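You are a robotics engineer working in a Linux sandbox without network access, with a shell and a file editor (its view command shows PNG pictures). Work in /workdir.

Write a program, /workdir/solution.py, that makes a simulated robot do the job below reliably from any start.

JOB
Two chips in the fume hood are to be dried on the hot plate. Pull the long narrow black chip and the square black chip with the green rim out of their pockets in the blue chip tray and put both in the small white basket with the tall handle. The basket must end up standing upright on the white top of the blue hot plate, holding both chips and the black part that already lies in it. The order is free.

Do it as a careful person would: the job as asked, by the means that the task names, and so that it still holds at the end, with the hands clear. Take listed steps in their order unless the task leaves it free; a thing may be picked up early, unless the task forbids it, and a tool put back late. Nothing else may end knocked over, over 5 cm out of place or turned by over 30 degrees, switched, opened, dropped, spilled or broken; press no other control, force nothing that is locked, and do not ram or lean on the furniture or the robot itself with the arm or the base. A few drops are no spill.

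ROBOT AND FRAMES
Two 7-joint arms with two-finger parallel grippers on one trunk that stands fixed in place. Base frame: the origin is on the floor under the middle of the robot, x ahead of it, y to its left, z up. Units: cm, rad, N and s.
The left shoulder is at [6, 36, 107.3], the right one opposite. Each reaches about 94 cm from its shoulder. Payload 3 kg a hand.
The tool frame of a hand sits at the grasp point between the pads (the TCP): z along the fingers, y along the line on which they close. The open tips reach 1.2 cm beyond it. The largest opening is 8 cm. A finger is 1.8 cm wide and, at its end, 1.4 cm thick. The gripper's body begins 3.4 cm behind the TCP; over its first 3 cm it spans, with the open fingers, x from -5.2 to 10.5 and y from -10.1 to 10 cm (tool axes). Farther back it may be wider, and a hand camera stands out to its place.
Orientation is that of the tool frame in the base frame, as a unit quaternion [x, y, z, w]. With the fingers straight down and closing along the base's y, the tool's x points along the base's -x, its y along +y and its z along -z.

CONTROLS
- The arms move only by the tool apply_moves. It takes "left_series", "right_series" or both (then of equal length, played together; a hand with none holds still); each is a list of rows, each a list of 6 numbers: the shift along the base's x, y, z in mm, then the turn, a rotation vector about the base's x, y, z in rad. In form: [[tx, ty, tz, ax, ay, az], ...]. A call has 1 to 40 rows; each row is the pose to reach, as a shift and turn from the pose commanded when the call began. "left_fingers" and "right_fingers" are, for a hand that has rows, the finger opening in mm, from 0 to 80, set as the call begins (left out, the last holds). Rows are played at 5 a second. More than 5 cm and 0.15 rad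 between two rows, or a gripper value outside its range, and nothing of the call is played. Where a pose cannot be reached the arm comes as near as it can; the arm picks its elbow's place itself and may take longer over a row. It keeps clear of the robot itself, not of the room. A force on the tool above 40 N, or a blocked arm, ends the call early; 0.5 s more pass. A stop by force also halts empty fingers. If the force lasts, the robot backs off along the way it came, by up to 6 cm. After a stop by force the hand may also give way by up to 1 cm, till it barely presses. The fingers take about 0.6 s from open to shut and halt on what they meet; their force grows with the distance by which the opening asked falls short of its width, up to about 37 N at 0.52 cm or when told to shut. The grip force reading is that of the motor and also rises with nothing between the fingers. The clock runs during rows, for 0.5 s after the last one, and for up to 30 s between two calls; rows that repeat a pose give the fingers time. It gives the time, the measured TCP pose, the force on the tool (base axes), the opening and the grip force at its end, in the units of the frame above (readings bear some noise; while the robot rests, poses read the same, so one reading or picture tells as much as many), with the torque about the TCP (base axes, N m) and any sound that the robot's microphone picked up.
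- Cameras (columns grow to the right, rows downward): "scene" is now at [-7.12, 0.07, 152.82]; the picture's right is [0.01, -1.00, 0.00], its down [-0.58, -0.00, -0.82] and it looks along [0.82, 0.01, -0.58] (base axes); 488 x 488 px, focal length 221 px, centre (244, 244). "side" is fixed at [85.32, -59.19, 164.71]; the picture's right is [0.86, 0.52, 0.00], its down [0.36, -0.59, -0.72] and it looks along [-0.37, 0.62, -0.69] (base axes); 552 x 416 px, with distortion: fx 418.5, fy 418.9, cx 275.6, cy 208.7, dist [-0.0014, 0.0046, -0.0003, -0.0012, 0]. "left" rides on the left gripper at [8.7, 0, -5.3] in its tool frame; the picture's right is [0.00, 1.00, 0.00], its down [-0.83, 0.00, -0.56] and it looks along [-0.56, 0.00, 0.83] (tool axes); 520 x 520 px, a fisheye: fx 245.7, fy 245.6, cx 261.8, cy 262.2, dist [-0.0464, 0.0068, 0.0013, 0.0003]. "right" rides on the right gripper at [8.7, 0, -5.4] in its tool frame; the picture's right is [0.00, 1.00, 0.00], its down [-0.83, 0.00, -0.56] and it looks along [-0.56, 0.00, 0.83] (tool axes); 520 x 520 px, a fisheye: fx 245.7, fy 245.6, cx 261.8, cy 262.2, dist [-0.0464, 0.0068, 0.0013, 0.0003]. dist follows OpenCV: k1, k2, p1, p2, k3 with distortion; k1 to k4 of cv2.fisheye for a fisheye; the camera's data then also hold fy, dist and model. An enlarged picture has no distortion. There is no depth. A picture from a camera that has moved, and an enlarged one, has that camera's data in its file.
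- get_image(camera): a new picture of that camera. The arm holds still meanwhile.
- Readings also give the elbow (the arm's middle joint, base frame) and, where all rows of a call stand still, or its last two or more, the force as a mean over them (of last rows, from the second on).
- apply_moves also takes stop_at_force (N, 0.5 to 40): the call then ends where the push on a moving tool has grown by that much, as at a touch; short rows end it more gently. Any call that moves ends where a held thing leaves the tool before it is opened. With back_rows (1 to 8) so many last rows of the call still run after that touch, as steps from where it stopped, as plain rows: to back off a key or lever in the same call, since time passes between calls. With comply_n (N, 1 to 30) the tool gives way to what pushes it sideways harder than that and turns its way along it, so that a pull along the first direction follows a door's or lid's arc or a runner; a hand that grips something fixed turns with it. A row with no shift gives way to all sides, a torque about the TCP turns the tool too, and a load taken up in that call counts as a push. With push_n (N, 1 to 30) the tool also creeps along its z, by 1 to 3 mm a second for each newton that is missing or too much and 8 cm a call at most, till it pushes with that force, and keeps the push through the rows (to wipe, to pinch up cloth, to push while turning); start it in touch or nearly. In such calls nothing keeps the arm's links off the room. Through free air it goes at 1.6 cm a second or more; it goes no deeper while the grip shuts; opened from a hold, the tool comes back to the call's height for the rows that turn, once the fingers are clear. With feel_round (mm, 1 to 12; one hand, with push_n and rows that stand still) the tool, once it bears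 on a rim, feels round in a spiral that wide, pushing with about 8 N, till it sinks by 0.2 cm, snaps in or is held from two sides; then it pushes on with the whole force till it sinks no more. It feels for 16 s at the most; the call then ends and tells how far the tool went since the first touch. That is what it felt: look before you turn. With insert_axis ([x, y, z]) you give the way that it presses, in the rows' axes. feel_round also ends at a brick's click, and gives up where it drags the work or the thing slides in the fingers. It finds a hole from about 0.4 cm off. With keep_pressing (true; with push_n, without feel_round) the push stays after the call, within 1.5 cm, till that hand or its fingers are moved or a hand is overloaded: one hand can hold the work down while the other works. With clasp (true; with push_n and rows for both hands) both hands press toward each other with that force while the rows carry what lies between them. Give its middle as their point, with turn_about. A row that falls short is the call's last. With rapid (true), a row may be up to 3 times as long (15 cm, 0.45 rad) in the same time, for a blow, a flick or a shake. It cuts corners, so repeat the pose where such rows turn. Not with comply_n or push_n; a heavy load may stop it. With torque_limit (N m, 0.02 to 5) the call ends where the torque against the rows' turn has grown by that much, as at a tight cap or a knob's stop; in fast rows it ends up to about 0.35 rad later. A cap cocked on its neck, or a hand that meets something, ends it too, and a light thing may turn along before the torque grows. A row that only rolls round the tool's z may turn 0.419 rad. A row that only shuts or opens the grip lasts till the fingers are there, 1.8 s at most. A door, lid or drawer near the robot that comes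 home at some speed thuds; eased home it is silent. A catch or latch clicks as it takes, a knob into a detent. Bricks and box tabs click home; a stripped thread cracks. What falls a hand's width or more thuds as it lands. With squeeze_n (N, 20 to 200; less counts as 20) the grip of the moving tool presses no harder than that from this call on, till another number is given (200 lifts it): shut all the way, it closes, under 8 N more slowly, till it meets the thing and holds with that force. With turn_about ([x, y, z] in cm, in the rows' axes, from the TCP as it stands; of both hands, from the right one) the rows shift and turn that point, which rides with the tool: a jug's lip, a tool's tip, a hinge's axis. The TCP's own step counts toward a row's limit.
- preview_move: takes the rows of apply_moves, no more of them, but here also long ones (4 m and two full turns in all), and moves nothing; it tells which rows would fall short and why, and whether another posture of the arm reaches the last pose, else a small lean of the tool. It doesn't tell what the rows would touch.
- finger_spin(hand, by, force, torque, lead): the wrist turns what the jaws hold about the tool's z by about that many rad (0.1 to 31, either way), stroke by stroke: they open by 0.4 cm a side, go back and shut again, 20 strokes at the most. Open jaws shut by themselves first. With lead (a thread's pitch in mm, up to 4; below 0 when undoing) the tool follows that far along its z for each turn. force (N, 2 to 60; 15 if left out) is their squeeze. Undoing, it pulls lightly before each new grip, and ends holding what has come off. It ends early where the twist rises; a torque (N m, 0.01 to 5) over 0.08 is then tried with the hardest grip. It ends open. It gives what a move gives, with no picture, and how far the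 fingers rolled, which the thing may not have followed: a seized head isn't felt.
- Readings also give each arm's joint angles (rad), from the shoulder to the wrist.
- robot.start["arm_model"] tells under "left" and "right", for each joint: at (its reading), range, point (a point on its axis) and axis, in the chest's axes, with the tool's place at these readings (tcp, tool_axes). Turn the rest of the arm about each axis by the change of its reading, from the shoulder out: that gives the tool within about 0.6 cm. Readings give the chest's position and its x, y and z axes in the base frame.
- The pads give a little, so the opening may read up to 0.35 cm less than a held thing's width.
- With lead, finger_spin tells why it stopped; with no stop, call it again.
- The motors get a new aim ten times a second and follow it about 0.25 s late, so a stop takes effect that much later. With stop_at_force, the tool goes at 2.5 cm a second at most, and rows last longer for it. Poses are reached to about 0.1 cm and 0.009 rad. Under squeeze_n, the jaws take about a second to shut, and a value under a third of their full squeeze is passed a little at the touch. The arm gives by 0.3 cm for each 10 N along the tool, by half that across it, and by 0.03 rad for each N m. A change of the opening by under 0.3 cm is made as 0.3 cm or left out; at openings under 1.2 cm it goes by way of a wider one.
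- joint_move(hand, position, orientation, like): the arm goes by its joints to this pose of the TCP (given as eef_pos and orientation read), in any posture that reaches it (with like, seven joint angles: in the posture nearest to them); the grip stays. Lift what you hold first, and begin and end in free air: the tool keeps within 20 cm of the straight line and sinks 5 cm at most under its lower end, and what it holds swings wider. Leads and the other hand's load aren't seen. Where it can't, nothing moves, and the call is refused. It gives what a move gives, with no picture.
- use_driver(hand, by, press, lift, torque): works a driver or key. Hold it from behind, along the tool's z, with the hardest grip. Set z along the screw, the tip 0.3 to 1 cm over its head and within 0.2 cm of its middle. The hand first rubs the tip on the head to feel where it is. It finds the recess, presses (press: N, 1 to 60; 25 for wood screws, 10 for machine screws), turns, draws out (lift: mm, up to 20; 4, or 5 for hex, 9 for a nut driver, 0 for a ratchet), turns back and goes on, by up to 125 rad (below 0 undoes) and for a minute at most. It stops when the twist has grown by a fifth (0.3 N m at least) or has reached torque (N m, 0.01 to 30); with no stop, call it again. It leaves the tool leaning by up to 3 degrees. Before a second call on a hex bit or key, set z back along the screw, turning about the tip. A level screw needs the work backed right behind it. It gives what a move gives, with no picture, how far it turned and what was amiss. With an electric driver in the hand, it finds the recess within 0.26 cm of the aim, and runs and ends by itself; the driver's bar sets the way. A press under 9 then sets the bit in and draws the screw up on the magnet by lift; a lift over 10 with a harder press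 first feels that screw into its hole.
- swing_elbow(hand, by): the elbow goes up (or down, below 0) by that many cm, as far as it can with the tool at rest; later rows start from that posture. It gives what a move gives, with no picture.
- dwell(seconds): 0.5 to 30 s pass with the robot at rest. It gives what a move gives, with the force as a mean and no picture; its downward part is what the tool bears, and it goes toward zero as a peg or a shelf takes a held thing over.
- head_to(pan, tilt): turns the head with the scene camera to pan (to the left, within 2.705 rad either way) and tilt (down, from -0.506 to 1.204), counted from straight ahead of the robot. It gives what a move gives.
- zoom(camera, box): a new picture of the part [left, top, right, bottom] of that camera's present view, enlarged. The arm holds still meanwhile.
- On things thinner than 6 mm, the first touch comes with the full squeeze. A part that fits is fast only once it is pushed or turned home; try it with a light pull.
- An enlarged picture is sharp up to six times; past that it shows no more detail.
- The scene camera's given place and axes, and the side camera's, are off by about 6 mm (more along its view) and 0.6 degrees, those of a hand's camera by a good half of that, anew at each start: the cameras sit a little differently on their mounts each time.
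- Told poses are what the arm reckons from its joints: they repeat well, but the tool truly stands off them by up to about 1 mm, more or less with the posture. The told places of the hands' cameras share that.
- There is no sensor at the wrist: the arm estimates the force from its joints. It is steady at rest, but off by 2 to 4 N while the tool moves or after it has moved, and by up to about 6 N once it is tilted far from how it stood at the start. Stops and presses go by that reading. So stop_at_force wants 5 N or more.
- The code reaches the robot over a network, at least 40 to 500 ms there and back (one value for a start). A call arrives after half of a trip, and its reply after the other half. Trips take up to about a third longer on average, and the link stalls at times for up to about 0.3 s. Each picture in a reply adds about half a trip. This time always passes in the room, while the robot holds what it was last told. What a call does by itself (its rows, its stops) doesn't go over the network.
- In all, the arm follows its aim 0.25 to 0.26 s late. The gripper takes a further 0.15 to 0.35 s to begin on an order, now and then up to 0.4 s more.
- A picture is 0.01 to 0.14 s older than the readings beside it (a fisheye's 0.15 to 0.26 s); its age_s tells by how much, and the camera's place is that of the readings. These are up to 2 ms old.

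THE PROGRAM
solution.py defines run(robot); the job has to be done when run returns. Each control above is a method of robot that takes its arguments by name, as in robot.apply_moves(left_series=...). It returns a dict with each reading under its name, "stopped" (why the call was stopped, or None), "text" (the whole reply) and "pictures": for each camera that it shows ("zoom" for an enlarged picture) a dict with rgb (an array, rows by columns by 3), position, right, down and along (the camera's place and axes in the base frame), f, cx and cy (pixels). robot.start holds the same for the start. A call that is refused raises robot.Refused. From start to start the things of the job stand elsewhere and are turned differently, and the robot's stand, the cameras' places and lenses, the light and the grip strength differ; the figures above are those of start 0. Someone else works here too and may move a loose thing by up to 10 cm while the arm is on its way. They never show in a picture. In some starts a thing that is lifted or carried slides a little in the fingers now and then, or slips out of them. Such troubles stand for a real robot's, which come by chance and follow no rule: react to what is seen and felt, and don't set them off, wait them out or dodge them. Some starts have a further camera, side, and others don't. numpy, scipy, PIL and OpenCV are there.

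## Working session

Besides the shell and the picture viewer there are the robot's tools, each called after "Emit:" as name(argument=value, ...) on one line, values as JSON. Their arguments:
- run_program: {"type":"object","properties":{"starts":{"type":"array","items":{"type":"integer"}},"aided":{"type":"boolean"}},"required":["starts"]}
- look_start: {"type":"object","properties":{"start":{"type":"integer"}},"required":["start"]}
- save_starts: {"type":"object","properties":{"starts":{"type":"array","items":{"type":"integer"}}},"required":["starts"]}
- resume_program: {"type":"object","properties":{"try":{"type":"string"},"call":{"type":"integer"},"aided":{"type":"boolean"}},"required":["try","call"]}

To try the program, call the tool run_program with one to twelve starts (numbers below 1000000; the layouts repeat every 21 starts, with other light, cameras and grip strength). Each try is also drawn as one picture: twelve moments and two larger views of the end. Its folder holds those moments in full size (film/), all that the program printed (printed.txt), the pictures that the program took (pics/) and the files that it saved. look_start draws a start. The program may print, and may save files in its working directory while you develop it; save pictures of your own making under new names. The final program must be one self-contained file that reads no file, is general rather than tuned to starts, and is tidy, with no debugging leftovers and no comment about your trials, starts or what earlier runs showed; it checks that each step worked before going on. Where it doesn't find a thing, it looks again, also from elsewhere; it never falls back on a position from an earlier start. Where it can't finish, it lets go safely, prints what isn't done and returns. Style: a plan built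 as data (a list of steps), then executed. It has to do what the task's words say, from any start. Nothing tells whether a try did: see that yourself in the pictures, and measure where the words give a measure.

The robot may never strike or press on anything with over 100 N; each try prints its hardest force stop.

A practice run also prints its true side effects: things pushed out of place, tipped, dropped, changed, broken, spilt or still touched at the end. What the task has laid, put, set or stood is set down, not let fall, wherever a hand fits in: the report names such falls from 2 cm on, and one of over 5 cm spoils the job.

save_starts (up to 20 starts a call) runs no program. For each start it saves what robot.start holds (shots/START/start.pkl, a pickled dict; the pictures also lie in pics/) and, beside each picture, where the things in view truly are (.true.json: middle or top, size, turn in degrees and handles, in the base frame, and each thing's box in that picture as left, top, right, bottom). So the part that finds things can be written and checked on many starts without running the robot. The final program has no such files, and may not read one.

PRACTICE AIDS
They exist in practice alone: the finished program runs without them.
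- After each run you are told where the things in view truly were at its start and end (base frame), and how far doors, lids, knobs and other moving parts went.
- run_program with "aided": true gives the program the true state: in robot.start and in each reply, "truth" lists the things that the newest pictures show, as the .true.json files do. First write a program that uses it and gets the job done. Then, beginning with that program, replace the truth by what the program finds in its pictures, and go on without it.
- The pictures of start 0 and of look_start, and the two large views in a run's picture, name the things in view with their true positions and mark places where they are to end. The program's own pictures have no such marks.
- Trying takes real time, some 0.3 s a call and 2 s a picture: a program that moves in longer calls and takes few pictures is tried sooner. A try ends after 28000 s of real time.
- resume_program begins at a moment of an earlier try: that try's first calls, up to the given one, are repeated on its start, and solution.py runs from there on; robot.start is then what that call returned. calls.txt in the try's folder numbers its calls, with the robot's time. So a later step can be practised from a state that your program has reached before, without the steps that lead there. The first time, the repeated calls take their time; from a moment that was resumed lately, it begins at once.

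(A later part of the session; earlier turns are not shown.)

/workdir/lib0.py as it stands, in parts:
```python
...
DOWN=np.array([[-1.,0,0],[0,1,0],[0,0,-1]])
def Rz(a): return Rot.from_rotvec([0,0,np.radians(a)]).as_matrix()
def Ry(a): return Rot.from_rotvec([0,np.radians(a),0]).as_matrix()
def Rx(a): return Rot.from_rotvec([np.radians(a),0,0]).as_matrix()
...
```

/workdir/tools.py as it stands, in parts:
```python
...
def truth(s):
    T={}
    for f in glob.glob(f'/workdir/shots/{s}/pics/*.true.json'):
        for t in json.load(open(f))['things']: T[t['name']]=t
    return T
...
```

View /workdir/pics/a.png

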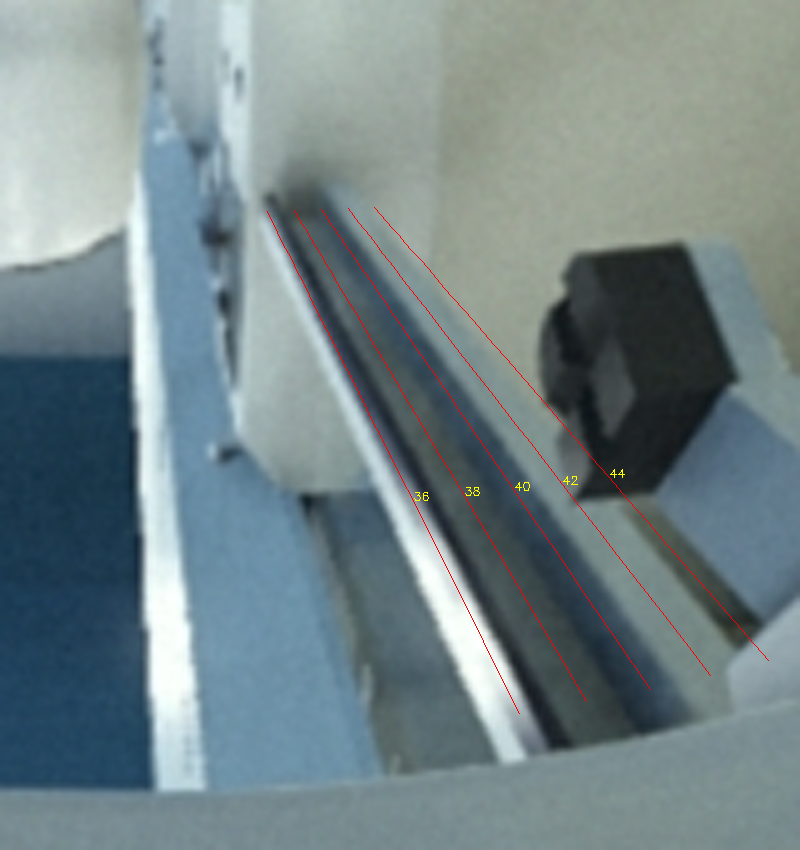

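```bash
cd /workdir; cat > opt.py <<'E'
import numpy as np
from lib0 import Rx,Ry,Rz,DOWN
from scipy.optimize import differential_evolution
def box(lo,hi,st=0.3):
    g=[np.linspace(a,b,max(2,int((b-a)/st)+1)) for a,b in zip(lo,hi)]
    P=np.stack(np.meshgrid(*g),-1).reshape(-1,3)
    return P[((np.isclose(P,lo))|(np.isclose(P,hi))).any(1)]
def finger(w,hull):
    P=[]
    for z in np.arange(1.2,-3.4,-0.1):
        t=np.interp(-z,[-1.2,2.7] if hull else [0.75,2.7],[1.42,2.6]); hw=np.interp(-z,[-1.2,-0.8,0.75,3],[0.7,0.88,0.9,1.05])
        for s in(-1,1):
            for x in(-hw,0,hw):
                for y in (0,t/2,t): P.append([x,s*(w/2+y),z])
    return np.array(P)
def sd(P,lo,hi):
    d=np.maximum(np.array(lo)-P,P-np.array(hi)); return np.linalg.norm(np.maximum(d,0),axis=1)+np.minimum(d.max(1),0)
H=np.vstack([box([3,-.25,4],[3.5,.25,12.5]),box([2.8,-1.2,12.5],[3.7,1.2,15.5])])
def handle_clear(R,p):
    L=(H-p)@R
    d=[sd(L,[-2.1,-10.2,-10],[2.1,10.2,-3.4]),sd(L,[-5.2,-1.5,-8.6],[-2.0,1.5,-4.2]),sd(L,[2,-.8,-10],[6,.8,-6.8]),sd(L,[5,-.8,-8.7],[8,.8,-5.8]),sd(L,[7.2,-1.4,-8.5],[11,1.4,-4.4])]
    r=np.hypot(L[:,0],L[:,1]); d.append(np.maximum(r-3.2,L[:,2]+6.5)); d.append(np.maximum(r-4.4,L[:,2]+11))
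    d.append(sd(L,[-2.5,-9,-15],[2.5,9,-10]))
    return min(x.min() for x in d)
def rim_clear(W):
    out=np.maximum(np.abs(W[:,0]),np.abs(W[:,1]))
    return np.maximum(3.1-out,W[:,2]-4.0).min()
def pose(v,h,off=0):
    R=Rz(v[0])@Ry(-v[1])@Rx(v[2])@DOWN
    return R,np.array([v[3],v[4],h])-R@[off,0,1.3]
if __name__=='__main__':
  for hull in (0,1):
    F=finger(3.8,hull)
    for h in (2.6,3.0,3.4):
      for name,b in (('box side',[(0,70),(-10,45)]),('cam side',[(110,180),(-45,10)])):
        def f(v):
            R,p=pose(v,h); return -min(rim_clear(F@R.T+p),handle_clear(R,p)-0.3)
        r=differential_evolution(f,b+[(-25,25),(-1,1),(-1,1)],seed=1,maxiter=60,popsize=12,tol=1e-3)
        print(hull,h,name,r.x.round(2),round(-r.fun,2))
E
time python3 opt.py
```

```text
0 2.6 box side [ 4.434e+01  9.210e+00 -5.880e+00  2.300e-01  4.000e-02] 0.07
0 2.6 cam side [ 1.3575e+02 -9.1400e+00 -6.0500e+00  2.3000e-01 -3.0000e-02] 0.07
0 3.0 box side [ 43.19  10.2  -21.05   0.99  -0.58] 0.14
0 3.0 cam side [138.15  -9.43 -20.69   0.91   0.57] 0.13
0 3.4 box side [ 34.89   6.63 -20.91   0.5   -0.88] 0.34
0 3.4 cam side [141.68  -9.38 -22.26   0.89   0.86] 0.35
1 2.6 box side [ 4.466e+01  9.290e+00 -5.350e+00  3.200e-01  1.000e-02] -0.13
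1 2.6 cam side [137.64  -6.68 -21.89   1.     0.9 ] -0.16
1 3.0 box side [ 44.04   9.25 -18.74   1.    -0.67] 0.03
1 3.0 cam side [135.92  -9.26 -18.74   1.     0.67] 0.03
1 3.4 box side [ 41.24   9.03 -19.53   0.96  -0.97] 0.24
1 3.4 cam side [138.78  -9.03 -19.53   0.96   0.97] 0.24
real	0m14.987s
user	0m16.585s
sys	0m0.091s
```

```bash
cd /workdir; cat > opt2.py <<'E'
from opt import *
import sys
BODY=np.vstack([box([-2.1,-10.2,-10],[2.1,10.2,-3.4],1),box([-5.2,-1.5,-8.6],[-2.9,1.5,-4.2],1),box([7.2,-1.4,-8.5],[11,1.4,-4.4],1)])
def wall(W):
    out=np.maximum(np.abs(W[:,0]),np.abs(W[:,1]))
    a=np.abs(out-3.3)-0.2; b=W[:,2]-4.0
    return np.where((a>0)&(b>0),np.hypot(a,b),np.maximum(a,b)).min()
def parts(v,h,F,off=0):
    R,p=pose(v,h,off)
    C=box([off-1.75,-1.75,1.1],[off+1.75,1.75,1.5],0.5)@R.T+p
    B=BODY@R.T+p; W=F@R.T+p
    return dict(f=wall(W),h=handle_clear(R,p)-0.3,body=min(wall(B)-0.3,B[:,2].min()-1.0),chip=3.1-np.abs(C[:,:2]).max(),low=min(C[:,2].min(),W[:,2].min())-1.8+0.6)
if __name__=='__main__':
  for hull in (0,1):
    F=finger(3.8,hull)
    for h in (2.8,3.2,3.5):
     for off in (0,):
      for name,b in (('box',[(0,90),(-10,45)]),('box0',[(0,20),(-10,45)]),('cam',[(100,180),(-45,10)])):
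        r=differential_evolution(lambda v:-min(parts(v,h,F,off).values()),b+[(-45,45),(-.9,.9),(-.9,.9)],seed=1,maxiter=80,popsize=14,tol=1e-3,polish=False)
        print(hull,h,off,name,r.x.round(1).tolist(),{k:round(float(x),2) for k,x in parts(r.x,h,F,off).items()})
E
time python3 opt2.py
```

```text
0 2.8 0 box [90.0, 31.5, 0.0, -0.4, -0.6] {'f': 0.13, 'h': 0.69, 'body': 0.92, 'chip': 0.92, 'low': 0.52}
0 2.8 0 box0 [0.0, 19.4, -0.0, -0.8, -0.4] {'f': 0.13, 'h': 0.43, 'body': 2.37, 'chip': 0.58, 'low': 0.83}
0 2.8 0 cam [137.6, -14.1, -4.3, 0.3, -0.6] {'f': 0.03, 'h': 0.28, 'body': 2.39, 'chip': 0.03, 'low': 0.85}
0 3.2 0 box [0.0, 33.6, -0.0, 0.4, -0.4] {'f': 0.13, 'h': 0.99, 'body': 0.87, 'chip': 0.99, 'low': 0.87}
0 3.2 0 box0 [0.0, 34.7, -0.0, -0.5, -0.4] {'f': 0.13, 'h': 2.05, 'body': 0.62, 'chip': 0.99, 'low': 0.84}
0 3.2 0 cam [138.7, -8.7, -18.1, 0.5, 0.4] {'f': 0.21, 'h': 0.21, 'body': 1.82, 'chip': 0.21, 'low': 0.97}
0 3.5 0 box [42.4, 12.6, -15.3, 0.4, -0.3] {'f': 0.29, 'h': 0.71, 'body': 2.41, 'chip': 0.29, 'low': 1.28}
0 3.5 0 box0 [0.0, 24.5, -0.0, -0.7, 0.4] {'f': 0.13, 'h': 0.97, 'body': 2.8, 'chip': 0.7, 'low': 1.39}
0 3.5 0 cam [137.1, -9.9, -14.5, 0.4, 0.3] {'f': 0.29, 'h': 0.3, 'body': 2.51, 'chip': 0.29, 'low': 1.38}
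1 2.8 0 box [0.0, 24.0, -2.3, -0.8, 0.9] {'f': 0.01, 'h': 1.01, 'body': 2.08, 'chip': 0.44, 'low': 0.64}
1 2.8 0 box0 [0.0, 29.3, 2.2, -0.0, -0.9] {'f': 0.01, 'h': 0.91, 'body': 1.35, 'chip': 0.44, 'low': 0.51}
1 2.8 0 cam [138.7, -16.6, 0.5, 0.3, -0.6] {'f': 0.0, 'h': 0.01, 'body': 2.39, 'chip': 0.05, 'low': 0.9}
1 3.2 0 box [90.0, 29.8, -2.3, -0.9, -0.5] {'f': 0.01, 'h': 0.57, 'body': 1.63, 'chip': 0.44, 'low': 0.9}
1 3.2 0 box0 [0.0, 29.4, -2.2, -0.2, 0.9] {'f': 0.01, 'h': 1.09, 'body': 1.72, 'chip': 0.44, 'low': 0.91}
1 3.2 0 cam [130.5, -14.2, -4.9, 0.6, -0.1] {'f': 0.02, 'h': 0.13, 'body': 2.72, 'chip': 0.02, 'low': 1.23}
1 3.5 0 box [73.5, 36.6, 14.1, -0.9, 0.1] {'f': 0.09, 'h': 0.2, 'body': 0.1, 'chip': 0.09, 'low': 0.76}
1 3.5 0 box0 [2.6, 15.1, 4.6, -0.9, -0.2] {'f': 0.02, 'h': 0.03, 'body': 2.96, 'chip': 0.35, 'low': 1.51}
1 3.5 0 cam [137.6, -9.0, -12.1, 0.5, 0.4] {'f': 0.18, 'h': 0.19, 'body': 2.68, 'chip': 0.18, 'low': 1.47}
real	0m44.430s
user	0m44.482s
sys	0m0.046s
```

```bash
cd /workdir; sed -i 's/f=wall(W)/f=rim_clear(W)/; s/chip=3.1-np.abs(C\[:,:2\]).max()/chip=3.1-np.abs(C[:,:2]).max()+0.1/; s/for off in (0,)/for off in (0,0.8,-0.8)/; s/for h in (2.8,3.2,3.5)/for h in (3.0,3.4)/;s/for hull in (0,1)/for hull in (1,)/;s/(-.9,.9),(-.9,.9)/(-1.1,1.1),(-1.1,1.1)/' opt2.py; time python3 opt2.py
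```

```text
1 3.0 0 box [47.3, 12.9, -13.0, 0.8, -0.1] {'f': -0.02, 'h': 0.22, 'body': 2.11, 'chip': -0.02, 'low': 0.84}
1 3.0 0 box0 [20.0, 3.8, -17.9, -0.6, -1.1] {'f': -0.15, 'h': -0.05, 'body': 1.74, 'chip': -0.13, 'low': 0.83}
1 3.0 0 cam [137.8, -7.5, -17.7, 0.7, 0.7] {'f': 0.0, 'h': 0.01, 'body': 1.56, 'chip': 0.04, 'low': 0.8}
1 3.0 0.8 box [50.0, 22.6, -14.2, 0.7, -0.6] {'f': 0.11, 'h': 0.54, 'body': 1.82, 'chip': 0.11, 'low': 0.55}
1 3.0 0.8 box0 [18.7, 28.0, -20.1, -0.1, -1.1] {'f': -0.08, 'h': 0.48, 'body': 0.89, 'chip': -0.08, 'low': 0.28}
1 3.0 0.8 cam [148.0, -2.0, -20.4, 0.8, 0.9] {'f': -0.05, 'h': -0.05, 'body': 1.41, 'chip': -0.04, 'low': 0.68}
1 3.0 -0.8 box [30.5, 1.5, -20.2, 0.7, -0.9] {'f': -0.05, 'h': -0.04, 'body': 1.4, 'chip': -0.04, 'low': 0.71}
1 3.0 -0.8 box0 [20.0, 0.4, -18.4, -0.1, -1.0] {'f': -0.1, 'h': -0.09, 'body': 1.69, 'chip': -0.04, 'low': 0.83}
1 3.0 -0.8 cam [130.1, -22.4, -14.0, 0.7, 0.6] {'f': 0.11, 'h': 0.76, 'body': 1.83, 'chip': 0.11, 'low': 0.56}
1 3.4 0 box [42.7, 9.0, -13.6, 0.6, -0.5] {'f': 0.15, 'h': 0.16, 'body': 2.39, 'chip': 0.15, 'low': 1.33}
1 3.4 0 box0 [7.2, 13.1, -16.6, -1.1, -1.1] {'f': 0.06, 'h': 0.07, 'body': 1.96, 'chip': 0.16, 'low': 1.13}
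1 3.4 0 cam [137.3, -9.0, -13.5, 0.6, 0.5] {'f': 0.15, 'h': 0.15, 'body': 2.4, 'chip': 0.15, 'low': 1.33}
1 3.4 0.8 box [50.8, 25.7, -9.4, 0.5, -0.5] {'f': 0.23, 'h': 0.29, 'body': 2.4, 'chip': 0.23, 'low': 1.01}
1 3.4 0.8 box0 [0.0, 20.9, 13.6, -1.1, 1.1] {'f': 0.1, 'h': 0.11, 'body': 2.05, 'chip': 0.25, 'low': 1.01}
1 3.4 0.8 cam [149.0, -3.1, -16.1, 0.7, 0.6] {'f': 0.13, 'h': 0.21, 'body': 2.14, 'chip': 0.13, 'low': 1.3}
1 3.4 -0.8 box [31.0, 2.7, -15.7, 0.7, -0.6] {'f': 0.13, 'h': 0.13, 'body': 2.18, 'chip': 0.13, 'low': 1.33}
1 3.4 -0.8 box0 [2.8, 6.3, -16.1, -1.1, -1.1] {'f': 0.05, 'h': 0.05, 'body': 2.3, 'chip': 0.28, 'low': 1.22}
1 3.4 -0.8 cam [129.6, -34.5, -14.4, 0.8, 0.5] {'f': 0.22, 'h': 0.41, 'body': 1.48, 'chip': 0.22, 'low': 0.69}
real	0m45.863s
user	0m45.723s
sys	0m0.075s
```

```bash
mkdir -p /workdir/src; cd /workdir; cat > src/a_head.py <<'E'
"""Put the two chips into the dipping basket and stand the basket on the hot plate.

The basket goes onto the plate first, turned so that a hand can reach into it past
its handle; then the chips are laid in.  Lengths are in cm and angles in degrees.
A hand pose is (x, y, z, heading, tilt): with tilt 0 the fingers point straight down
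and close across the heading, and a tilt swings their tips towards the heading.
"""
import itertools
from dataclasses import dataclass, field

import cv2
import numpy as np
from scipy.optimize import least_squares
from scipy.spatial.transform import Rotation

HANDS = ("left", "right")
UP = np.array([0.0, 0.0, 1.0])
FINGERS_DOWN = np.diag([-1.0, 1.0, -1.0])
TIP = 1.2                      # the finger tips lie this far beyond the TCP


# ---------------------------------------------------------------- geometry

def turn(axis, angle):
    """Rotation matrices about unit axes (..., 3) by angles (...) in rad."""
    axis, angle = np.asarray(axis, float), np.asarray(angle, float)[..., None, None]
    cross = np.cross(np.eye(3), axis[..., None, :])
    return np.eye(3) + np.sin(angle) * cross + (1 - np.cos(angle)) * cross @ cross


def yawed(degrees):
    return turn(UP, np.radians(degrees))


def wrap(degrees, period=360.0):
    return (degrees + period / 2) % period - period / 2


def tool_axes(pose):
    pose = np.asarray(pose, float)
    return yawed(pose[..., 3]) @ turn([0, -1, 0], np.radians(pose[..., 4])) @ FINGERS_DOWN


def make_pose(point, heading, tilt=0.0, tool_point=(0, 0, 0)):
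    """The pose that brings tool_point (tool axes) to point."""
    pose = np.array([*point, heading, tilt], float)
    pose[:3] -= tool_axes(pose) @ np.asarray(tool_point, float)
    return pose


def shifted(pose, up=0.0, back=0.0, ahead=0.0):
    """The pose raised, drawn back along the fingers, and moved along its heading."""
    pose = np.array(pose, float)
    pose[:3] += up * UP - back * tool_axes(pose)[:, 2] + ahead * yawed(pose[3])[:, 0]
    return pose


def at_height(pose, z):
    return shifted(pose, up=z - pose[2])


def box_distance(points, low, high):
    """Signed distance of points (..., 3) from an axis-aligned box."""
    over = np.maximum(np.subtract(low, points), np.subtract(points, high))
    return np.linalg.norm(np.maximum(over, 0), axis=-1) + np.minimum(over.max(-1), 0)

E
cat > src/b_arm.py <<'E'

# ---------------------------------------------------------------- the arm as a model

# Balls (x, y, z, radius) in tool axes that cover the hand, its cameras and the wrist.
HAND_BALLS = np.array(
    [(0, y, -5.2, 2.1) for y in np.linspace(-8.4, 8.4, 9)]
    + [(0, y, -8.6, 2.6) for y in np.linspace(-8.0, 8.0, 7)]
    + [(-3.9, 0, -5.5, 1.9), (-3.9, 0, -7.4, 1.9), (4.0, 0, -8.6, 1.2), (6.3, 0, -7.6, 1.2),
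       (9.1, 0, -6.5, 2.2), (0, 6.5, -13, 2.6), (0, -6.5, -13, 2.6)]
    + [(0, 0, z, 4.6) for z in (-14, -18, -22, -25.5)]
    + [(0, y, z, 1.1) for y in (-3.2, 3.2) for z in (0.1, -2.0)])


class ArmModel:
    """Kinematics for many postures at once; follows rows as the controller does."""

    def __init__(self, hand, reading):
        model = reading["arm_model"][hand]
        chest = np.array(reading["chest position"], float)
        self.side = 1.0 if hand == "left" else -1.0
        self.at, self.range = np.array(model["at"]), np.array(model["range"])
        self.points = np.array(model["point"]) + chest
        self.axes = np.array(model["axis"])
        self.axes /= np.linalg.norm(self.axes, axis=1, keepdims=True)
        self.tcp = np.array(model["tcp"]) + chest
        self.tool = Rotation.from_matrix(np.array(model["tool_axes"]).T).as_matrix()
        self.shoulder = self.points[0]

    def forward(self, joints):
        """Joint points and axes, TCP and tool axes for joints (n, 7)."""
        turns = turn(self.axes, joints - self.at)
        rotation, shift = np.tile(np.eye(3), (len(joints), 1, 1)), np.zeros((len(joints), 3))
        points, axes = [], []
        for i, (point, axis) in enumerate(zip(self.points, self.axes)):
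            points.append(rotation @ point + shift)
            axes.append(rotation @ axis)
            rotation = rotation @ turns[:, i]
            shift = points[-1] - rotation @ point
        return np.stack(points, 1), np.stack(axes, 1), rotation @ self.tcp + shift, rotation @ self.tool

    def solve(self, joints, poses, rounds=2):
        """Least-motion steps towards poses; gives the joints and the miss (cm)."""
        wanted = tool_axes(poses)
        for _ in range(rounds):
            points, axes, tcp, tool = self.forward(joints)
            twist = np.cross(tool, wanted, axis=1).sum(2) / 2
            error = np.hstack([(poses[:, :3] - tcp) / 100, twist])
            jacobian = np.concatenate([np.cross(axes, tcp[:, None] - points) / 100, axes], 2)
            square = jacobian.transpose(0, 2, 1) @ jacobian + 2e-5 * np.eye(6)
            step = (jacobian @ np.linalg.solve(square, error[..., None]))[..., 0]
            joints = joints + step * (0.35 / np.maximum(np.abs(step).max(1, keepdims=True), 0.35))
        return joints, 100 * np.linalg.norm(error, axis=1)

    def balls(self, joints):
        """Centres (n, m, 3) and radii (m) of balls that cover the arm and the hand."""
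        points, axes, tcp, tool = self.forward(joints)
        elbow, wrist = points[:, 3], points[:, 4]
        forearm, bulge = -self.side * axes[:, 4], -self.side * axes[:, 5]
        arm = [(points[:, 2], 6.5), (elbow + 5 * axes[:, 3], 6.5), (elbow - 5 * axes[:, 3], 6.5)]
        arm += [(wrist - back * forearm, 6.0) for back in range(0, 33, 4)]
        arm += [(wrist - back * forearm + out * bulge, 5.2) for back, out in ((0, 7.5), (6, 7), (12, 5), (18, 3))]
        hand = tcp[:, None] + HAND_BALLS[:, :3] @ tool.transpose(0, 2, 1)
        centres = np.concatenate([np.stack([c for c, _ in arm], 1), hand], 1)
        return centres, np.concatenate([[r for _, r in arm], HAND_BALLS[:, 3]])

    def ease(self, joints):
        """Room (rad) to the joints' limits and to the stretched elbow."""
        room = np.minimum(joints - self.range[:, 0], self.range[:, 1] - joints).min(1)
        return np.minimum(room, joints[:, 3] - 0.6)

    def follow(self, joints, paths, obstacles):
        """Plays paths (n, k, 5); obstacles[i] holds for leg i.  Gives the end joints
        and each path's margin: 1 is ample, under 0 it can't be driven."""
        joints, margin = np.array(joints, float), np.ones(len(paths))
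        for leg, boxes in enumerate(obstacles):
            alive = np.flatnonzero(margin > 0)
            if not len(alive):
                break
            start, way = paths[alive, leg], paths[alive, leg + 1] - paths[alive, leg]
            count = int(max(np.abs(way[:, :3]).max() / 3.5, np.abs(way[:, 3:]).max() / 10)) + 1
            for i in range(1, count + 1):
                now, miss = self.solve(joints[alive], start + way * i / count)
                joints[alive] = now
                centres, radii = self.balls(now)
                gap = np.min([box.clearance(centres, radii) for box in boxes], 0)
                margin[alive] = np.min([margin[alive], gap, (self.ease(now) - 0.08) / 0.35,
                                        np.where(miss < 1.5, 1, -1)], 0)
        return joints, margin


@dataclass
class Obstacle:
    """A box, turned about the vertical, to be missed by least cm and better by ample cm."""
    low: tuple
    high: tuple
    least: float = 1.0
    ample: float = 4.0
    origin: tuple = (0.0, 0.0, 0.0)
    yaw: float = 0.0

    def clearance(self, centres, radii):
        local = (centres - self.origin) @ yawed(self.yaw)
        gap = (box_distance(local, self.low, self.high) - radii).min(1)
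        return (gap - self.least) / (self.ample - self.least)

E
cat > feas.py <<'E'
import time
exec(open('src/a_head.py').read()+open('src/b_arm.py').read())
from tools import *
np.set_printoptions(precision=2,suppress=True,linewidth=160)
def room(P):
    f=P[0]-24; B=500
    return [Obstacle((f-1,-B,142),(f+9,B,B),1,4),Obstacle((f-3,-B,0),(B,B,87.5),-0.3,-0.2),Obstacle((f-6,P[1]+34,0),(B,B,B),1,4),Obstacle((f-6,-B,0),(B,P[1]-105,B),1,4),
       Obstacle((-14,-10,-10),(10,10,0),.5,2,origin=P)]
PARK={'left':np.array([23,33,113,0,0.]),'right':np.array([23,-33,113,0,0.])}
def postures(m,h):
    out=[]
    for q1,q3 in ((0.0,0.1),(0.6,-0.1),(1.1,-0.3)):
        q=np.array([[q1,-1.2,q3,2.7,q3,1.6,q1]])
        q,miss=m.solve(q,PARK[h][None],30); out.append(q[0]); 
    return np.array(out)
if __name__=='__main__':
  for s in range(21):
    t0=time.time()
    st=start(s);T=truth(s);M={h:ArmModel(h,st) for h in HANDS}
    P=np.array(T['blue hot plate top']['top']);b=np.array(T['dipping basket']['centre']);yaw=T['dipping basket']['yaw'];b[2]=87.5
    R=room(P);Q={h:postures(M[h],h) for h in HANDS}
    if s==0:
        for h in HANDS: print(Q[h],M[h].forward(Q[h])[0][:,3])
    psis=np.arange(-180,180,15.)
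    load={}
    for h in HANDS:
        best=np.ones(len(psis))
        for name,ys in (('ball grid chip',[-90,0,90]),('long chip',[wrap(T['long chip']['yaw'],180)+k for k in(-180,0,180)])):
            c=np.array(T[name]['centre']); paths=[];q0=[]
            for psi,y,q in itertools.product(psis,ys,Q[h]):
                g=make_pose([c[0],c[1],89.5],y); ins=make_pose(P+[0,0,5.5],psi,40); look=make_pose(P+yawed(psi)@[-6,0,10],psi,10)
                paths.append([PARK[h],at_height(g,102),g,at_height(g,104),look,ins]);q0.append(q)
            _,mg=M[h].follow(q0,np.array(paths),[R]*5)
            mg=mg.reshape(len(psis),-1).max(1); best=np.minimum(best,mg)
        load[h]=best
    L=np.maximum(load['left'],load['right'])
    res=[]
    for h in HANDS:
        paths=[];q0=[];info=[]
        for k,tilt,(qi,q),(pi,psi) in itertools.product(range(4),(15,30,45,60),enumerate(Q[h]),enumerate(psis)):
            az=wrap(yaw+90*k); 
            if abs(az)>135: continue
            g=make_pose(b+yawed(yaw)@[3.25,0,14.3],az,tilt); e=make_pose(P+yawed(psi)@[3.25,0,14.3],wrap(psi+90*k),tilt)
            paths.append([PARK[h],shifted(g,back=7),g,shifted(g,up=11.5),shifted(e,up=2),e,shifted(e,back=4)]);q0.append(q);info.append((h,k,tilt,qi,psi,pi))
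        _,mg=M[h].follow(q0,np.array(paths),[R]*6)
        res+=[(round(min(m,L[i[-1]]),2),round(m,2),i[:-1]) for m,i in zip(mg,info)]
    res.sort(key=lambda r:-r[0])
    print(s,P,b,yaw,'nfeas',sum(r[0]>0 for r in res),[(float(r[0]),float(r[1]),r[2][:4],int(r[2][4])) for r in res[:2]],round(time.time()-t0,1))
    for h in HANDS: print('    ',h,' '.join('%2d'%max(-1,int(v*10)) if v>0 else ' .' for v in load[h]))
E
python3 feas.py
```

```text
[[-0.   -1.36  0.1   2.84  0.1   1.67  0.03]
 [ 0.55 -1.39 -0.21  2.83 -0.2   1.69  0.48]
 [ 1.   -1.53 -0.41  2.8  -0.42  1.84  0.86]] [[-23.21  35.08 121.88]
 [-18.42  52.87 120.93]
 [ -8.07  64.08 116.24]]
[[-0.   -1.36  0.1   2.84  0.1   1.67  0.03]
 [ 0.55 -1.39 -0.21  2.83 -0.2   1.69  0.48]
 [ 1.   -1.53 -0.41  2.8  -0.42  1.84  0.86]] [[-23.2  -35.08 121.89]
 [-18.41 -52.86 120.94]
 [ -8.07 -64.08 116.25]]
0 [70. 22. 97.] [ 65.6 -30.6  87.5] -19.0 nfeas 2 [(0.33, 0.33, ('right', 0, 45, 1), 30), (0.33, 0.33, ('right', 0, 45, 1), 45)] 3.6
     left  .  .  2  1  0  0  0  1  .  .  .  .  .  .  .  3  3  3  3  0  .  .  .  .
     right  .  .  .  .  .  .  .  .  .  .  .  .  .  .  3  3  2  .  .  .  .  .  .  .
1 [65. 22. 97.] [ 59.2 -21.6  87.5] -151.0 nfeas 1 [(0.34, 0.34, ('left', 1, 45, 1), 0), (-0.02, -0.02, ('right', 2, 60, 2), 0)] 3.6
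     left  .  .  .  .  .  .  .  .  .  .  .  .  .  .  .  3  2  1  1  .  .  .  .  .
     right  .  .  .  .  .  .  .  .  .  .  .  .  3  .  3  3  3  1  2  .  .  .  .  .
2 [60. 12. 97.] [ 69.8 -14.4  87.5] -98.0 nfeas 5 [(0.12, 0.26, ('left', 1, 45, 2), -15), (0.09, 0.1, ('left', 1, 45, 2), -30)] 3.4
     left  .  .  .  .  .  .  .  .  .  .  .  .  .  .  .  .  .  .  .  .  .  .  .  .
     right  .  .  .  .  .  .  .  .  0  0  0  1  .  .  0  .  1  1  0  .  .  .  .  .
3 [70.  7. 97.] [ 77.5 -32.6  87.5] -124.0 nfeas 4 [(0.36, 0.36, ('right', 1, 45, 1), -45), (0.36, 0.36, ('right', 1, 45, 1), -30)] 3.3
     left  .  .  .  .  .  .  .  .  .  .  .  .  .  .  .  .  .  .  .  .  .  .  .  .
     right  .  .  .  .  .  .  .  .  .  3  3  3  .  3  3  3  3  3  3  3  2  .  .  .
4 [70. 22. 97.] [79.5 -3.5 87.5] -108.0 nfeas 34 [(0.37, 0.37, ('left', 1, 45, 1), 0), (0.36, 0.37, ('left', 1, 45, 1), -15)] 3.6
     left  .  .  2  1  0  0  0  2  .  .  .  3  3  .  .  3  3  3  3  2  .  .  .  .
     right  .  .  .  .  .  .  .  .  .  .  .  .  .  .  3  3  2  .  .  .  .  .  .  .
5 [60. 17. 97.] [ 73.2 -37.   87.5] -145.0 nfeas 0 [(-0.06, -0.06, ('right', 3, 30, 1), -45), (-0.06, -0.06, ('right', 3, 30, 1), -30)] 3.2
     left  .  .  .  .  .  .  .  .  .  .  .  .  .  .  .  .  .  .  0  .  .  .  .  .
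     right  .  .  .  .  .  .  .  .  .  2  2  2  .  .  .  .  .  .  .  .  .  .  .  .
6 [60. 22. 97.] [ 54.2 -22.3  87.5] 8.0 nfeas 15 [(0.32, 0.34, ('left', 0, 45, 0), 45), (0.3, 0.3, ('left', 0, 60, 0), 45)] 3.4
     left  .  .  .  .  .  .  .  .  .  1  1  2  .  .  .  0  .  .  .  .  .  .  .  .
     right  .  .  .  .  .  .  .  .  .  .  .  3  1  1  1  3  .  .  .  0  .  .  .  .
7 [60. 22. 97.] [82.4 -5.9 87.5] 31.0 nfeas 0 [(-0.1, -0.1, ('right', 0, 45, 1), -45), (-0.1, -0.1, ('right', 0, 45, 1), -30)] 3.3
     left  .  .  .  .  .  .  .  .  .  2  .  3  .  .  .  0  .  .  .  .  .  .  .  .
     right  .  .  .  .  .  .  .  .  .  .  .  3  3  2  3  3  .  .  .  0  0  .  .  .
8 [60. 17. 97.] [ 74.3 -10.3  87.5] -58.0 nfeas 7 [(0.25, 0.25, ('right', 0, 60, 2), -30), (0.25, 0.25, ('right', 0, 60, 2), -15)] 3.4
     left  .  .  .  .  .  .  .  .  .  .  .  .  .  .  .  .  .  .  0  .  .  .  .  .
     right  .  .  .  .  .  .  .  .  .  3  3  3  .  .  .  2  .  .  .  .  .  .  .  .
9 [65. 27. 97.] [ 70.3 -26.8  87.5] -178.0 nfeas 0 [(-0.08, -0.08, ('right', 1, 45, 2), 30), (-0.08, -0.08, ('right', 1, 45, 2), 45)] 3.6
     left  .  .  .  .  .  .  .  .  .  .  .  .  .  .  .  .  1  .  .  1  .  .  .  .
     right  .  .  .  .  .  .  .  .  .  .  .  .  .  .  3  3  3  .  .  .  .  .  .  .
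10 [80.  2. 97.] [ 74.6 -42.6  87.5] 125.0 nfeas 0 [(-0.01, -0.01, ('right', 0, 15, 1), -15), (-0.01, -0.01, ('right', 0, 15, 1), 0)] 3.6
     left  .  .  .  .  .  .  .  .  .  .  .  .  .  .  .  .  .  .  .  .  .  .  .  .
     right  .  .  .  .  .  .  .  .  .  .  .  3  3  3  3  3  3  3  .  .  .  .  .  .
11 [65. 12. 97.] [ 68.6 -33.8  87.5] -165.0 nfeas 1 [(0.07, 0.19, ('right', 3, 45, 1), -180), (-0.04, -0.0, ('right', 2, 60, 2), -75)] 3.5
     left  0  .  .  .  .  .  .  .  .  .  .  .  4  4  4  4  4  4  4  .  .  .  .  .
     right  .  .  .  .  .  .  .  .  .  3  3  3  .  .  3  1  0  .  2  2  1  .  .  .
12 [70. 22. 97.] [85.7 -9.8 87.5] -20.0 nfeas 13 [(0.39, 0.45, ('right', 0, 60, 2), 45), (0.38, 0.38, ('right', 0, 45, 1), 45)] 3.7
     left  .  .  2  1  0  0  0  1  .  .  .  3  .  .  .  3  3  3  3  0  .  .  .  .
     right  .  .  .  .  .  .  .  .  .  .  .  .  .  .  3  3  2  .  .  .  .  .  .  .
13 [70. 17. 97.] [ 81.9 -34.2  87.5] 11.0 nfeas 11 [(0.35, 0.35, ('right', 0, 45, 0), 0), (0.35, 0.35, ('right', 0, 45, 0), 15)] 3.6
     left  .  .  3  2  0  .  0  2  .  .  .  3  .  .  .  3  3  3  2  .  .  .  .  .
     right  .  .  .  .  .  .  .  .  .  .  .  .  3  3  3  3  3  3  1  .  .  .  .  .
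14 [60. 32. 97.] [ 73.5 -20.   87.5] 134.0 nfeas 0 [(-0.06, -0.06, ('right', 2, 60, 2), 45), (-0.06, -0.06, ('right', 2, 60, 2), 60)] 3.2
     left  .  .  .  .  .  .  .  .  .  .  .  .  .  .  .  .  .  .  .  .  .  .  .  .
     right  .  .  .  .  .  .  .  .  .  .  .  .  .  .  .  2  2  .  .  .  .  .  .  .
15 [60. 12. 97.] [ 82.4 -25.2  87.5] -168.0 nfeas 0 [(-0.04, -0.04, ('right', 2, 60, 1), -60), (-0.04, -0.04, ('right', 2, 60, 1), -45)] 3.2
     left  .  .  .  .  .  .  .  .  .  .  .  .  .  .  .  0  1  2  2  .  .  .  .  .
     right  .  .  .  .  .  .  .  .  2  2  2  3  .  .  2  .  .  .  .  .  .  .  .  .
16 [75. 27. 97.] [ 86.3 -25.6  87.5] 93.0 nfeas 0 [(-0.02, -0.02, ('right', 3, 15, 1), -120), (-0.02, -0.02, ('right', 3, 15, 1), -105)] 3.4
     left  .  .  .  .  3  3  3  3  3  .  .  .  3  3  .  3  3  3  3  3  .  .  .  .
     right  .  .  .  .  .  .  .  .  .  .  .  .  .  .  .  .  .  .  .  .  .  .  .  .
17 [60. 17. 97.] [ 69.4 -18.6  87.5] 23.0 nfeas 0 [(-0.02, -0.02, ('right', 3, 60, 2), -45), (-0.02, -0.02, ('right', 3, 60, 2), -30)] 3.3
     left  .  .  .  .  .  .  .  .  .  .  .  .  .  .  .  .  .  .  .  .  .  .  .  .
     right  .  .  .  .  .  .  .  .  .  1  1  1  .  .  .  .  .  .  .  .  .  .  .  .
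18 [60. 22. 97.] [ 72.8 -19.   87.5] -32.0 nfeas 0 [(-0.05, -0.05, ('left', 0, 30, 1), -15), (-0.05, -0.05, ('left', 0, 30, 1), 0)] 3.2
     left  .  .  .  .  .  .  .  .  .  .  .  3  .  .  .  0  .  .  .  .  .  .  .  .
     right  .  .  .  .  .  .  .  .  .  .  .  3  3  3  3  3  .  .  .  1  1  .  .  .
19 [60. 17. 97.] [ 55.5 -35.3  87.5] -135.0 nfeas 6 [(0.31, 0.42, ('left', 1, 45, 2), -15), (0.27, 0.27, ('left', 1, 45, 2), -30)] 4.2
     left  .  .  .  .  .  .  .  .  .  .  .  .  .  .  .  .  .  .  .  .  .  .  .  .
     right  .  .  .  .  .  .  .  .  .  3  3  3  .  .  .  .  .  .  .  .  .  .  .  .
20 [75. 12. 97.] [ 64.6 -31.6  87.5] -10.0 nfeas 0 [(-0.09, -0.09, ('left', 0, 60, 0), 0), (-0.09, -0.09, ('left', 0, 60, 0), 15)] 3.2
     left  .  .  .  .  .  .  .  .  .  .  .  .  .  .  .  .  .  .  .  .  .  .  .  .
     right  .  .  .  .  .  .  .  .  .  .  .  .  3  3  3  3  3  3  .  .  .  .  .  .
```

```bash
cd /workdir; cat > feas2.py <<'E'
from feas import *
def seeds(m,pose):
    out=[]
    d=pose[:2]-m.shoulder[:2]; a=np.arctan2(d[1],d[0])*-m.side
    for sw in (-0.7,-0.3,0.1,0.5,0.9,1.3):
        out.append([a-sw*0.8,0.3+0.3*abs(sw),sw,1.8,-0.4*sw,0.9,a+m.side*np.radians(pose[3])])
    return np.array(out)
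def ik(m,poses):
    q=np.concatenate([seeds(m,p) for p in poses]); pp=np.repeat(poses,len(q)//len(poses),0)
    q,miss=m.solve(q,pp,12); return q,miss,pp
def best(m,paths,R):
    paths=np.array(paths); q,miss,_=ik(m,paths[:,0]); k=len(q)//len(paths)
    pp=np.repeat(paths,k,0); pp=np.concatenate([pp[:,:1],pp],1)
    _,mg=m.follow(q,pp,[R]*(pp.shape[1]-1)); mg[miss>0.1]=-1
    return mg.reshape(-1,k).max(1)
fmt=lambda a:' '.join('%2d'%int(v*10) if v>0 else ' .' for v in a)
if __name__=='__main__':
  for s in range(21):
    t0=time.time()
    st=start(s);T=truth(s);M={h:ArmModel(h,st) for h in HANDS}
    P=np.array(T['blue hot plate top']['top']);b=np.array(T['dipping basket']['centre']);yaw=T['dipping basket']['yaw'];b[2]=87.5
    R=room(P); psis=np.arange(-180,180,15.); load={}
    for h in HANDS:
        bb=np.ones(len(psis))
        for name,ys in (('ball grid chip',[-90,0,90]),('long chip',[wrap(T['long chip']['yaw'],180)+k for k in(-180,0,180)])):
            c=np.array(T[name]['centre']); paths=[]
            for psi,y in itertools.product(psis,ys):
                g=make_pose([c[0],c[1],89.5],y); ins=make_pose(P+[0,0,5.5],psi,40); look=make_pose(P+yawed(psi)@[-4,0,8],psi,25)
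                paths.append([g,at_height(g,103),look,ins])
            bb=np.minimum(bb,best(M[h],paths,R).reshape(len(psis),-1).max(1))
        load[h]=bb
    L=np.maximum(load['left'],load['right']); carry={}
    for h in HANDS:
        paths=[]
        for psi,k,tilt in itertools.product(psis,range(4),(0,20,40,55)):
            az=wrap(yaw+90*k)
            g=make_pose(b+yawed(yaw)@[3.25,0,14.3],az,tilt); e=make_pose(P+yawed(psi)@[3.25,0,14.3],wrap(psi+90*k),tilt)
            paths.append([shifted(g,back=6),g,shifted(g,up=11.5),shifted(e,up=2),e,shifted(e,back=3.5)])
        carry[h]=best(M[h],paths,R).reshape(len(psis),-1).max(1)
    C=np.maximum(carry['left'],carry['right'])
    print(s,P,b,yaw,'BEST %.2f'%np.minimum(C,L).max(),round(time.time()-t0,1))
    for h in HANDS: print('   load %5s'%h,fmt(load[h]),'| carry',fmt(carry[h]))
E
python3 feas2.py
```

```text
0 [70. 22. 97.] [ 65.6 -30.6  87.5] -19.0 BEST 0.98 2.6
   load  left  .  .  6  6  5  5  6  8  9  9  9 10 10 10 10 10 10 10 10  5  .  .  .  . | carry  .  .  .  .  .  .  .  .  .  .  .  .  .  .  .  .  .  .  .  .  .  .  .  .
   load right  .  .  .  .  .  .  .  .  .  .  .  .  5 10 10 10 10 10  1  .  .  .  .  . | carry  .  .  .  .  .  0  8 10 10 10 10  9  3  5  5  5  5  5  .  .  .  .  .  .
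1 [65. 22. 97.] [ 59.2 -21.6  87.5] -151.0 BEST 1.00 2.8
   load  left  1  0  .  .  .  .  .  3  .  .  .  9  .  .  . 10 10 10  8  4  .  .  .  . | carry  6  6  6  8  9  9  9 10 10 10 10 10 10  7  0  .  .  .  .  .  .  3  3  3
   load right  .  .  .  .  .  .  .  .  .  .  .  7 10 10 10 10 10  8 10  6  .  .  .  . | carry  9  9  9  9  6  8  8  8  3  .  .  .  1  .  .  .  .  .  0  0  7  5  3  7
2 [60. 12. 97.] [ 69.8 -14.4  87.5] -98.0 BEST 0.43 2.6
   load  left  .  .  .  .  .  .  .  .  .  .  .  .  .  .  . 10 10 10  5  0  .  .  .  . | carry  .  0  1  1  .  1 10 10 10 10 10 10  7  1  .  .  0  0  .  .  .  .  .  .
   load right  .  .  .  .  .  .  .  .  0  3  3  4  .  .  .  3  .  .  .  .  .  .  .  . | carry  .  .  6  6  6  6 10 10 10  2  .  .  .  .  .  .  .  .  .  .  .  .  .  .
3 [70.  7. 97.] [ 77.5 -32.6  87.5] -124.0 BEST 1.00 2.4
   load  left  .  .  .  .  .  .  .  .  .  .  .  .  .  .  .  .  .  .  .  .  .  .  .  . | carry  .  .  .  .  .  .  .  .  .  .  .  .  .  .  .  .  .  .  .  .  .  .  .  .
   load right  .  .  .  .  .  .  .  .  . 10 10 10 10 10 10 10 10 10 10 10  5  .  .  . | carry  8  9 10 10 10 10 10 10 10 10 10  3  3  2  .  .  .  .  .  .  .  3  5  7
4 [70. 22. 97.] [79.5 -3.5 87.5] -108.0 BEST 1.00 2.7
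   load  left  .  .  6  6  5  5  6  8  9  9  9 10 10 10 10 10 10 10 10  4  .  .  .  . | carry  .  .  7 10  9  9 10 10 10 10 10 10  9  .  .  .  .  .  .  .  .  .  .  .
   load right  .  .  .  .  .  .  .  .  .  .  .  .  5 10 10 10 10 10  1  .  .  .  .  . | carry 10 10 10 10 10 10 10 10 10 10 10  9  .  .  .  .  .  .  .  .  .  .  .  4
5 [60. 17. 97.] [ 73.2 -37.   87.5] -145.0 BEST -0.02 1.7
   load  left  .  .  .  .  .  .  .  .  .  .  .  .  .  .  .  3  4  6  4  0  .  .  .  . | carry  .  .  .  .  .  .  .  .  .  .  .  .  .  .  .  .  .  .  .  .  .  .  .  .
   load right  .  .  .  .  .  .  .  .  .  4  4  4  4  4  4  3  .  .  4  3  2  1  .  . | carry  1  6  .  4  .  4 10 10 10  .  .  .  .  .  .  .  .  .  .  .  .  .  .  0
6 [60. 22. 97.] [ 54.2 -22.3  87.5] 8.0 BEST 0.68 2.5
   load  left  .  .  .  .  .  .  .  1  .  .  .  6  .  .  .  4  0  0  .  .  .  .  .  . | carry  4  4  .  .  .  .  1  .  2  3  0  1  2  3 10 10  9  7  5  4  3  0  .  .
   load right  .  .  .  .  .  .  .  .  .  .  5  6  6  6  6  6  3  .  5  6  6  .  .  . | carry  .  .  .  .  3  3  1  .  .  .  .  3  8 10  .  .  .  .  .  .  .  .  .  .
7 [60. 22. 97.] [82.4 -5.9 87.5] 31.0 BEST 0.75 2.1
   load  left  .  .  .  .  .  .  .  0  .  .  .  7  .  .  .  4  0  .  .  .  .  .  .  . | carry  .  .  .  .  .  .  .  .  4  .  .  .  .  .  .  .  .  .  .  .  .  .  .  .
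   load right  .  .  .  .  .  .  .  .  .  .  5  7  7  7  7  7  3  .  5  7  6  .  .  . | carry  .  .  .  .  .  .  .  .  .  .  5  7  7  6  5  4 10 10 10 10  8  .  .  .
8 [60. 17. 97.] [ 74.3 -10.3  87.5] -58.0 BEST 0.92 2.7
   load  left  .  .  .  .  .  .  .  .  .  .  .  .  .  .  .  3  3  5  4  1  .  .  .  . | carry  .  .  .  .  .  .  .  .  .  .  .  .  .  2  3  4  4  5  5  6  2  .  .  .
   load right  .  .  .  .  .  .  .  .  .  7  9  9  8  9  9  8  .  .  6  5  4  3  .  . | carry  .  .  .  .  .  0  2  1  .  3  9  9  9  9  9  3  0  .  .  .  .  .  .  1
9 [65. 27. 97.] [ 70.3 -26.8  87.5] -178.0 BEST 0.26 2.6
   load  left  0  1  1  .  .  .  .  2  .  1  1  1  .  .  .  .  8  9  7  4  .  .  .  . | carry  1  2  6  7  3  3  3  6  6  .  .  .  .  .  .  .  .  .  .  .  .  0  .  .
   load right  .  .  .  .  .  .  .  .  .  .  .  .  2 10 10 10  8  7  5  .  .  .  .  . | carry 10 10  7  8  8  6  3  0  0  0  0  .  .  .  .  .  .  .  .  .  4  3  4  7
10 [80.  2. 97.] [ 74.6 -42.6  87.5] 125.0 BEST 0.53 2.1
   load  left  .  .  .  .  .  .  .  .  .  .  .  .  .  .  .  .  .  .  .  .  .  .  .  . | carry  .  .  .  .  .  .  .  .  .  .  .  .  .  .  .  .  .  .  .  .  .  .  .  .
   load right  .  .  .  .  .  .  .  .  .  .  7 10 10 10 10 10 10 10  2  .  .  .  .  . | carry 10  9  9  9 10 10  1  .  .  .  .  .  .  .  .  .  .  5 10 10 10 10 10 10
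11 [65. 12. 97.] [ 68.6 -33.8  87.5] -165.0 BEST 0.32 2.4
   load  left  2  3  1  .  .  .  1  5  .  .  6 10 10 10 10 10 10 10  7  1  .  .  .  . | carry  .  .  .  .  .  .  .  .  .  .  .  .  .  .  .  .  .  .  .  .  .  .  .  .
   load right  .  .  .  .  .  .  .  .  . 10 10 10 10 10 10 10  3  2  9  8  7  .  .  . | carry  7 10 10  9  6  1  1  1  1  1  .  .  .  .  .  .  0  1  1  0  0  6  7  7
12 [70. 22. 97.] [85.7 -9.8 87.5] -20.0 BEST 1.00 2.5
   load  left  .  .  6  6  5  5  5  8 10  9 10 10 10 10 10 10 10 10  9  5  .  .  .  . | carry  .  .  .  .  .  .  .  .  .  .  .  .  .  .  .  .  .  .  .  .  .  .  .  .
   load right  .  .  .  .  .  .  .  .  .  .  .  .  5 10 10 10 10 10  1  .  .  .  .  . | carry  .  .  .  .  .  3  3  3  3  3  3  3  4  9 10 10 10  7  .  .  .  .  .  .
13 [70. 17. 97.] [ 81.9 -34.2  87.5] 11.0 BEST 0.97 2.4
   load  left  .  .  5  6  5  4  5  8  6  9  9 10 10 10 10 10 10 10  9  2  .  .  .  . | carry  .  .  .  .  .  .  .  .  .  .  .  .  .  .  .  .  .  .  .  .  .  .  .  .
   load right  .  .  .  .  .  .  .  .  .  .  .  9 10 10 10 10 10 10 10  .  .  .  .  . | carry  .  .  .  .  .  .  .  .  .  .  .  8  8  8  8  9  9  9  9  .  .  .  .  .
14 [60. 32. 97.] [ 73.5 -20.   87.5] 134.0 BEST 0.39 2.0
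   load  left  .  .  .  .  .  .  .  0  0  4  4  4  2  .  .  .  2  0  .  .  .  .  .  . | carry  2  1  9 10  9  9 10 10  5  .  .  .  .  2  3  .  .  .  .  .  .  .  .  1
   load right  .  .  .  .  .  .  .  .  .  .  .  .  .  7 10 10 10  3  6  .  .  .  .  . | carry  5  5  5  5  5  1  .  .  .  .  .  .  .  .  .  .  .  .  .  .  .  .  .  1
15 [60. 12. 97.] [ 82.4 -25.2  87.5] -168.0 BEST 0.42 2.9
   load  left  .  .  .  .  .  .  .  .  .  .  .  .  .  .  6 10 10 10  5  0  .  .  .  . | carry  .  .  .  .  .  .  .  .  .  .  .  .  .  .  .  .  .  .  .  .  .  .  .  .
   load right  .  .  .  .  .  .  .  .  0  3  6  6  .  .  .  4  .  .  .  .  .  .  .  . | carry  2  2  5  6  7  5  4  3  2  3  4  0  .  .  .  .  .  .  .  .  .  .  .  .
16 [75. 27. 97.] [ 86.3 -25.6  87.5] 93.0 BEST -1.00 2.3
   load  left  .  .  .  .  9 10 10 10 10 10 10 10 10 10 10 10 10 10 10  5  .  .  .  . | carry  .  .  .  .  .  .  .  .  .  .  .  .  .  .  .  .  .  .  .  .  .  .  .  .
   load right  .  .  .  .  .  .  .  .  .  .  .  .  .  .  .  .  .  .  .  .  .  .  .  . | carry  .  .  .  .  .  .  .  .  .  .  .  .  .  .  .  .  .  .  .  .  .  .  .  .
17 [60. 17. 97.] [ 69.4 -18.6  87.5] 23.0 BEST 0.58 2.0
   load  left  .  .  .  .  .  .  .  .  .  .  .  .  .  .  .  3  6  7  5  0  .  .  .  . | carry  6  6  0  .  .  .  .  2  .  .  .  .  .  .  .  .  .  .  0  2  3  4  5  5
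   load right  .  .  .  .  .  .  .  .  .  2  2  2  2  2  2  2  .  .  2  2  1  1  .  . | carry  .  .  .  .  .  .  .  .  .  .  .  2 10 10  7  .  5  5  5  5  5  5  .  .
18 [60. 22. 97.] [ 72.8 -19.   87.5] -32.0 BEST 0.66 1.9
   load  left  .  .  .  .  .  .  .  0  .  .  .  6  .  .  .  4  0  0  0  .  .  .  .  . | carry  .  .  .  .  .  .  .  .  .  .  .  .  . 10 10 10 10 10  .  .  .  .  .  .
   load right  .  .  .  .  .  .  .  .  .  .  5  6  6  6  6  6  3  .  .  6  5  .  .  . | carry  .  .  .  .  .  .  .  .  .  .  4 10 10 10  5  5  1  .  .  .  .  .  .  .
19 [60. 17. 97.] [ 55.5 -35.3  87.5] -135.0 BEST 0.46 2.5
   load  left  .  .  .  .  .  .  .  .  .  .  .  .  .  .  .  3  4  4  4  1  .  .  .  . | carry  .  .  2  6  8  6  4 10 10 10 10 10 10  5  .  .  .  .  .  .  .  .  .  .
   load right  .  .  .  .  .  .  .  .  .  4  4  4  3  3  4  4  0  .  2  2  2  1  .  . | carry  2  0  3  7  6  6  6  6  6  3  3  .  .  .  0  .  .  .  .  .  .  .  7  2
20 [75. 12. 97.] [ 64.6 -31.6  87.5] -10.0 BEST 0.96 2.0
   load  left  .  .  .  .  .  .  .  .  .  .  .  .  .  .  .  .  .  .  .  .  .  .  .  . | carry  .  .  .  .  .  .  .  .  .  .  .  .  .  .  .  .  .  .  .  .  .  .  .  .
   load right  .  .  .  .  .  .  .  .  .  .  .  9 10 10 10 10 10 10  5  .  .  .  .  . | carry  0  .  .  .  3  9  9 10 10 10 10 10  4  8  9  9  7  2  0  0  0  0  0  0
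```

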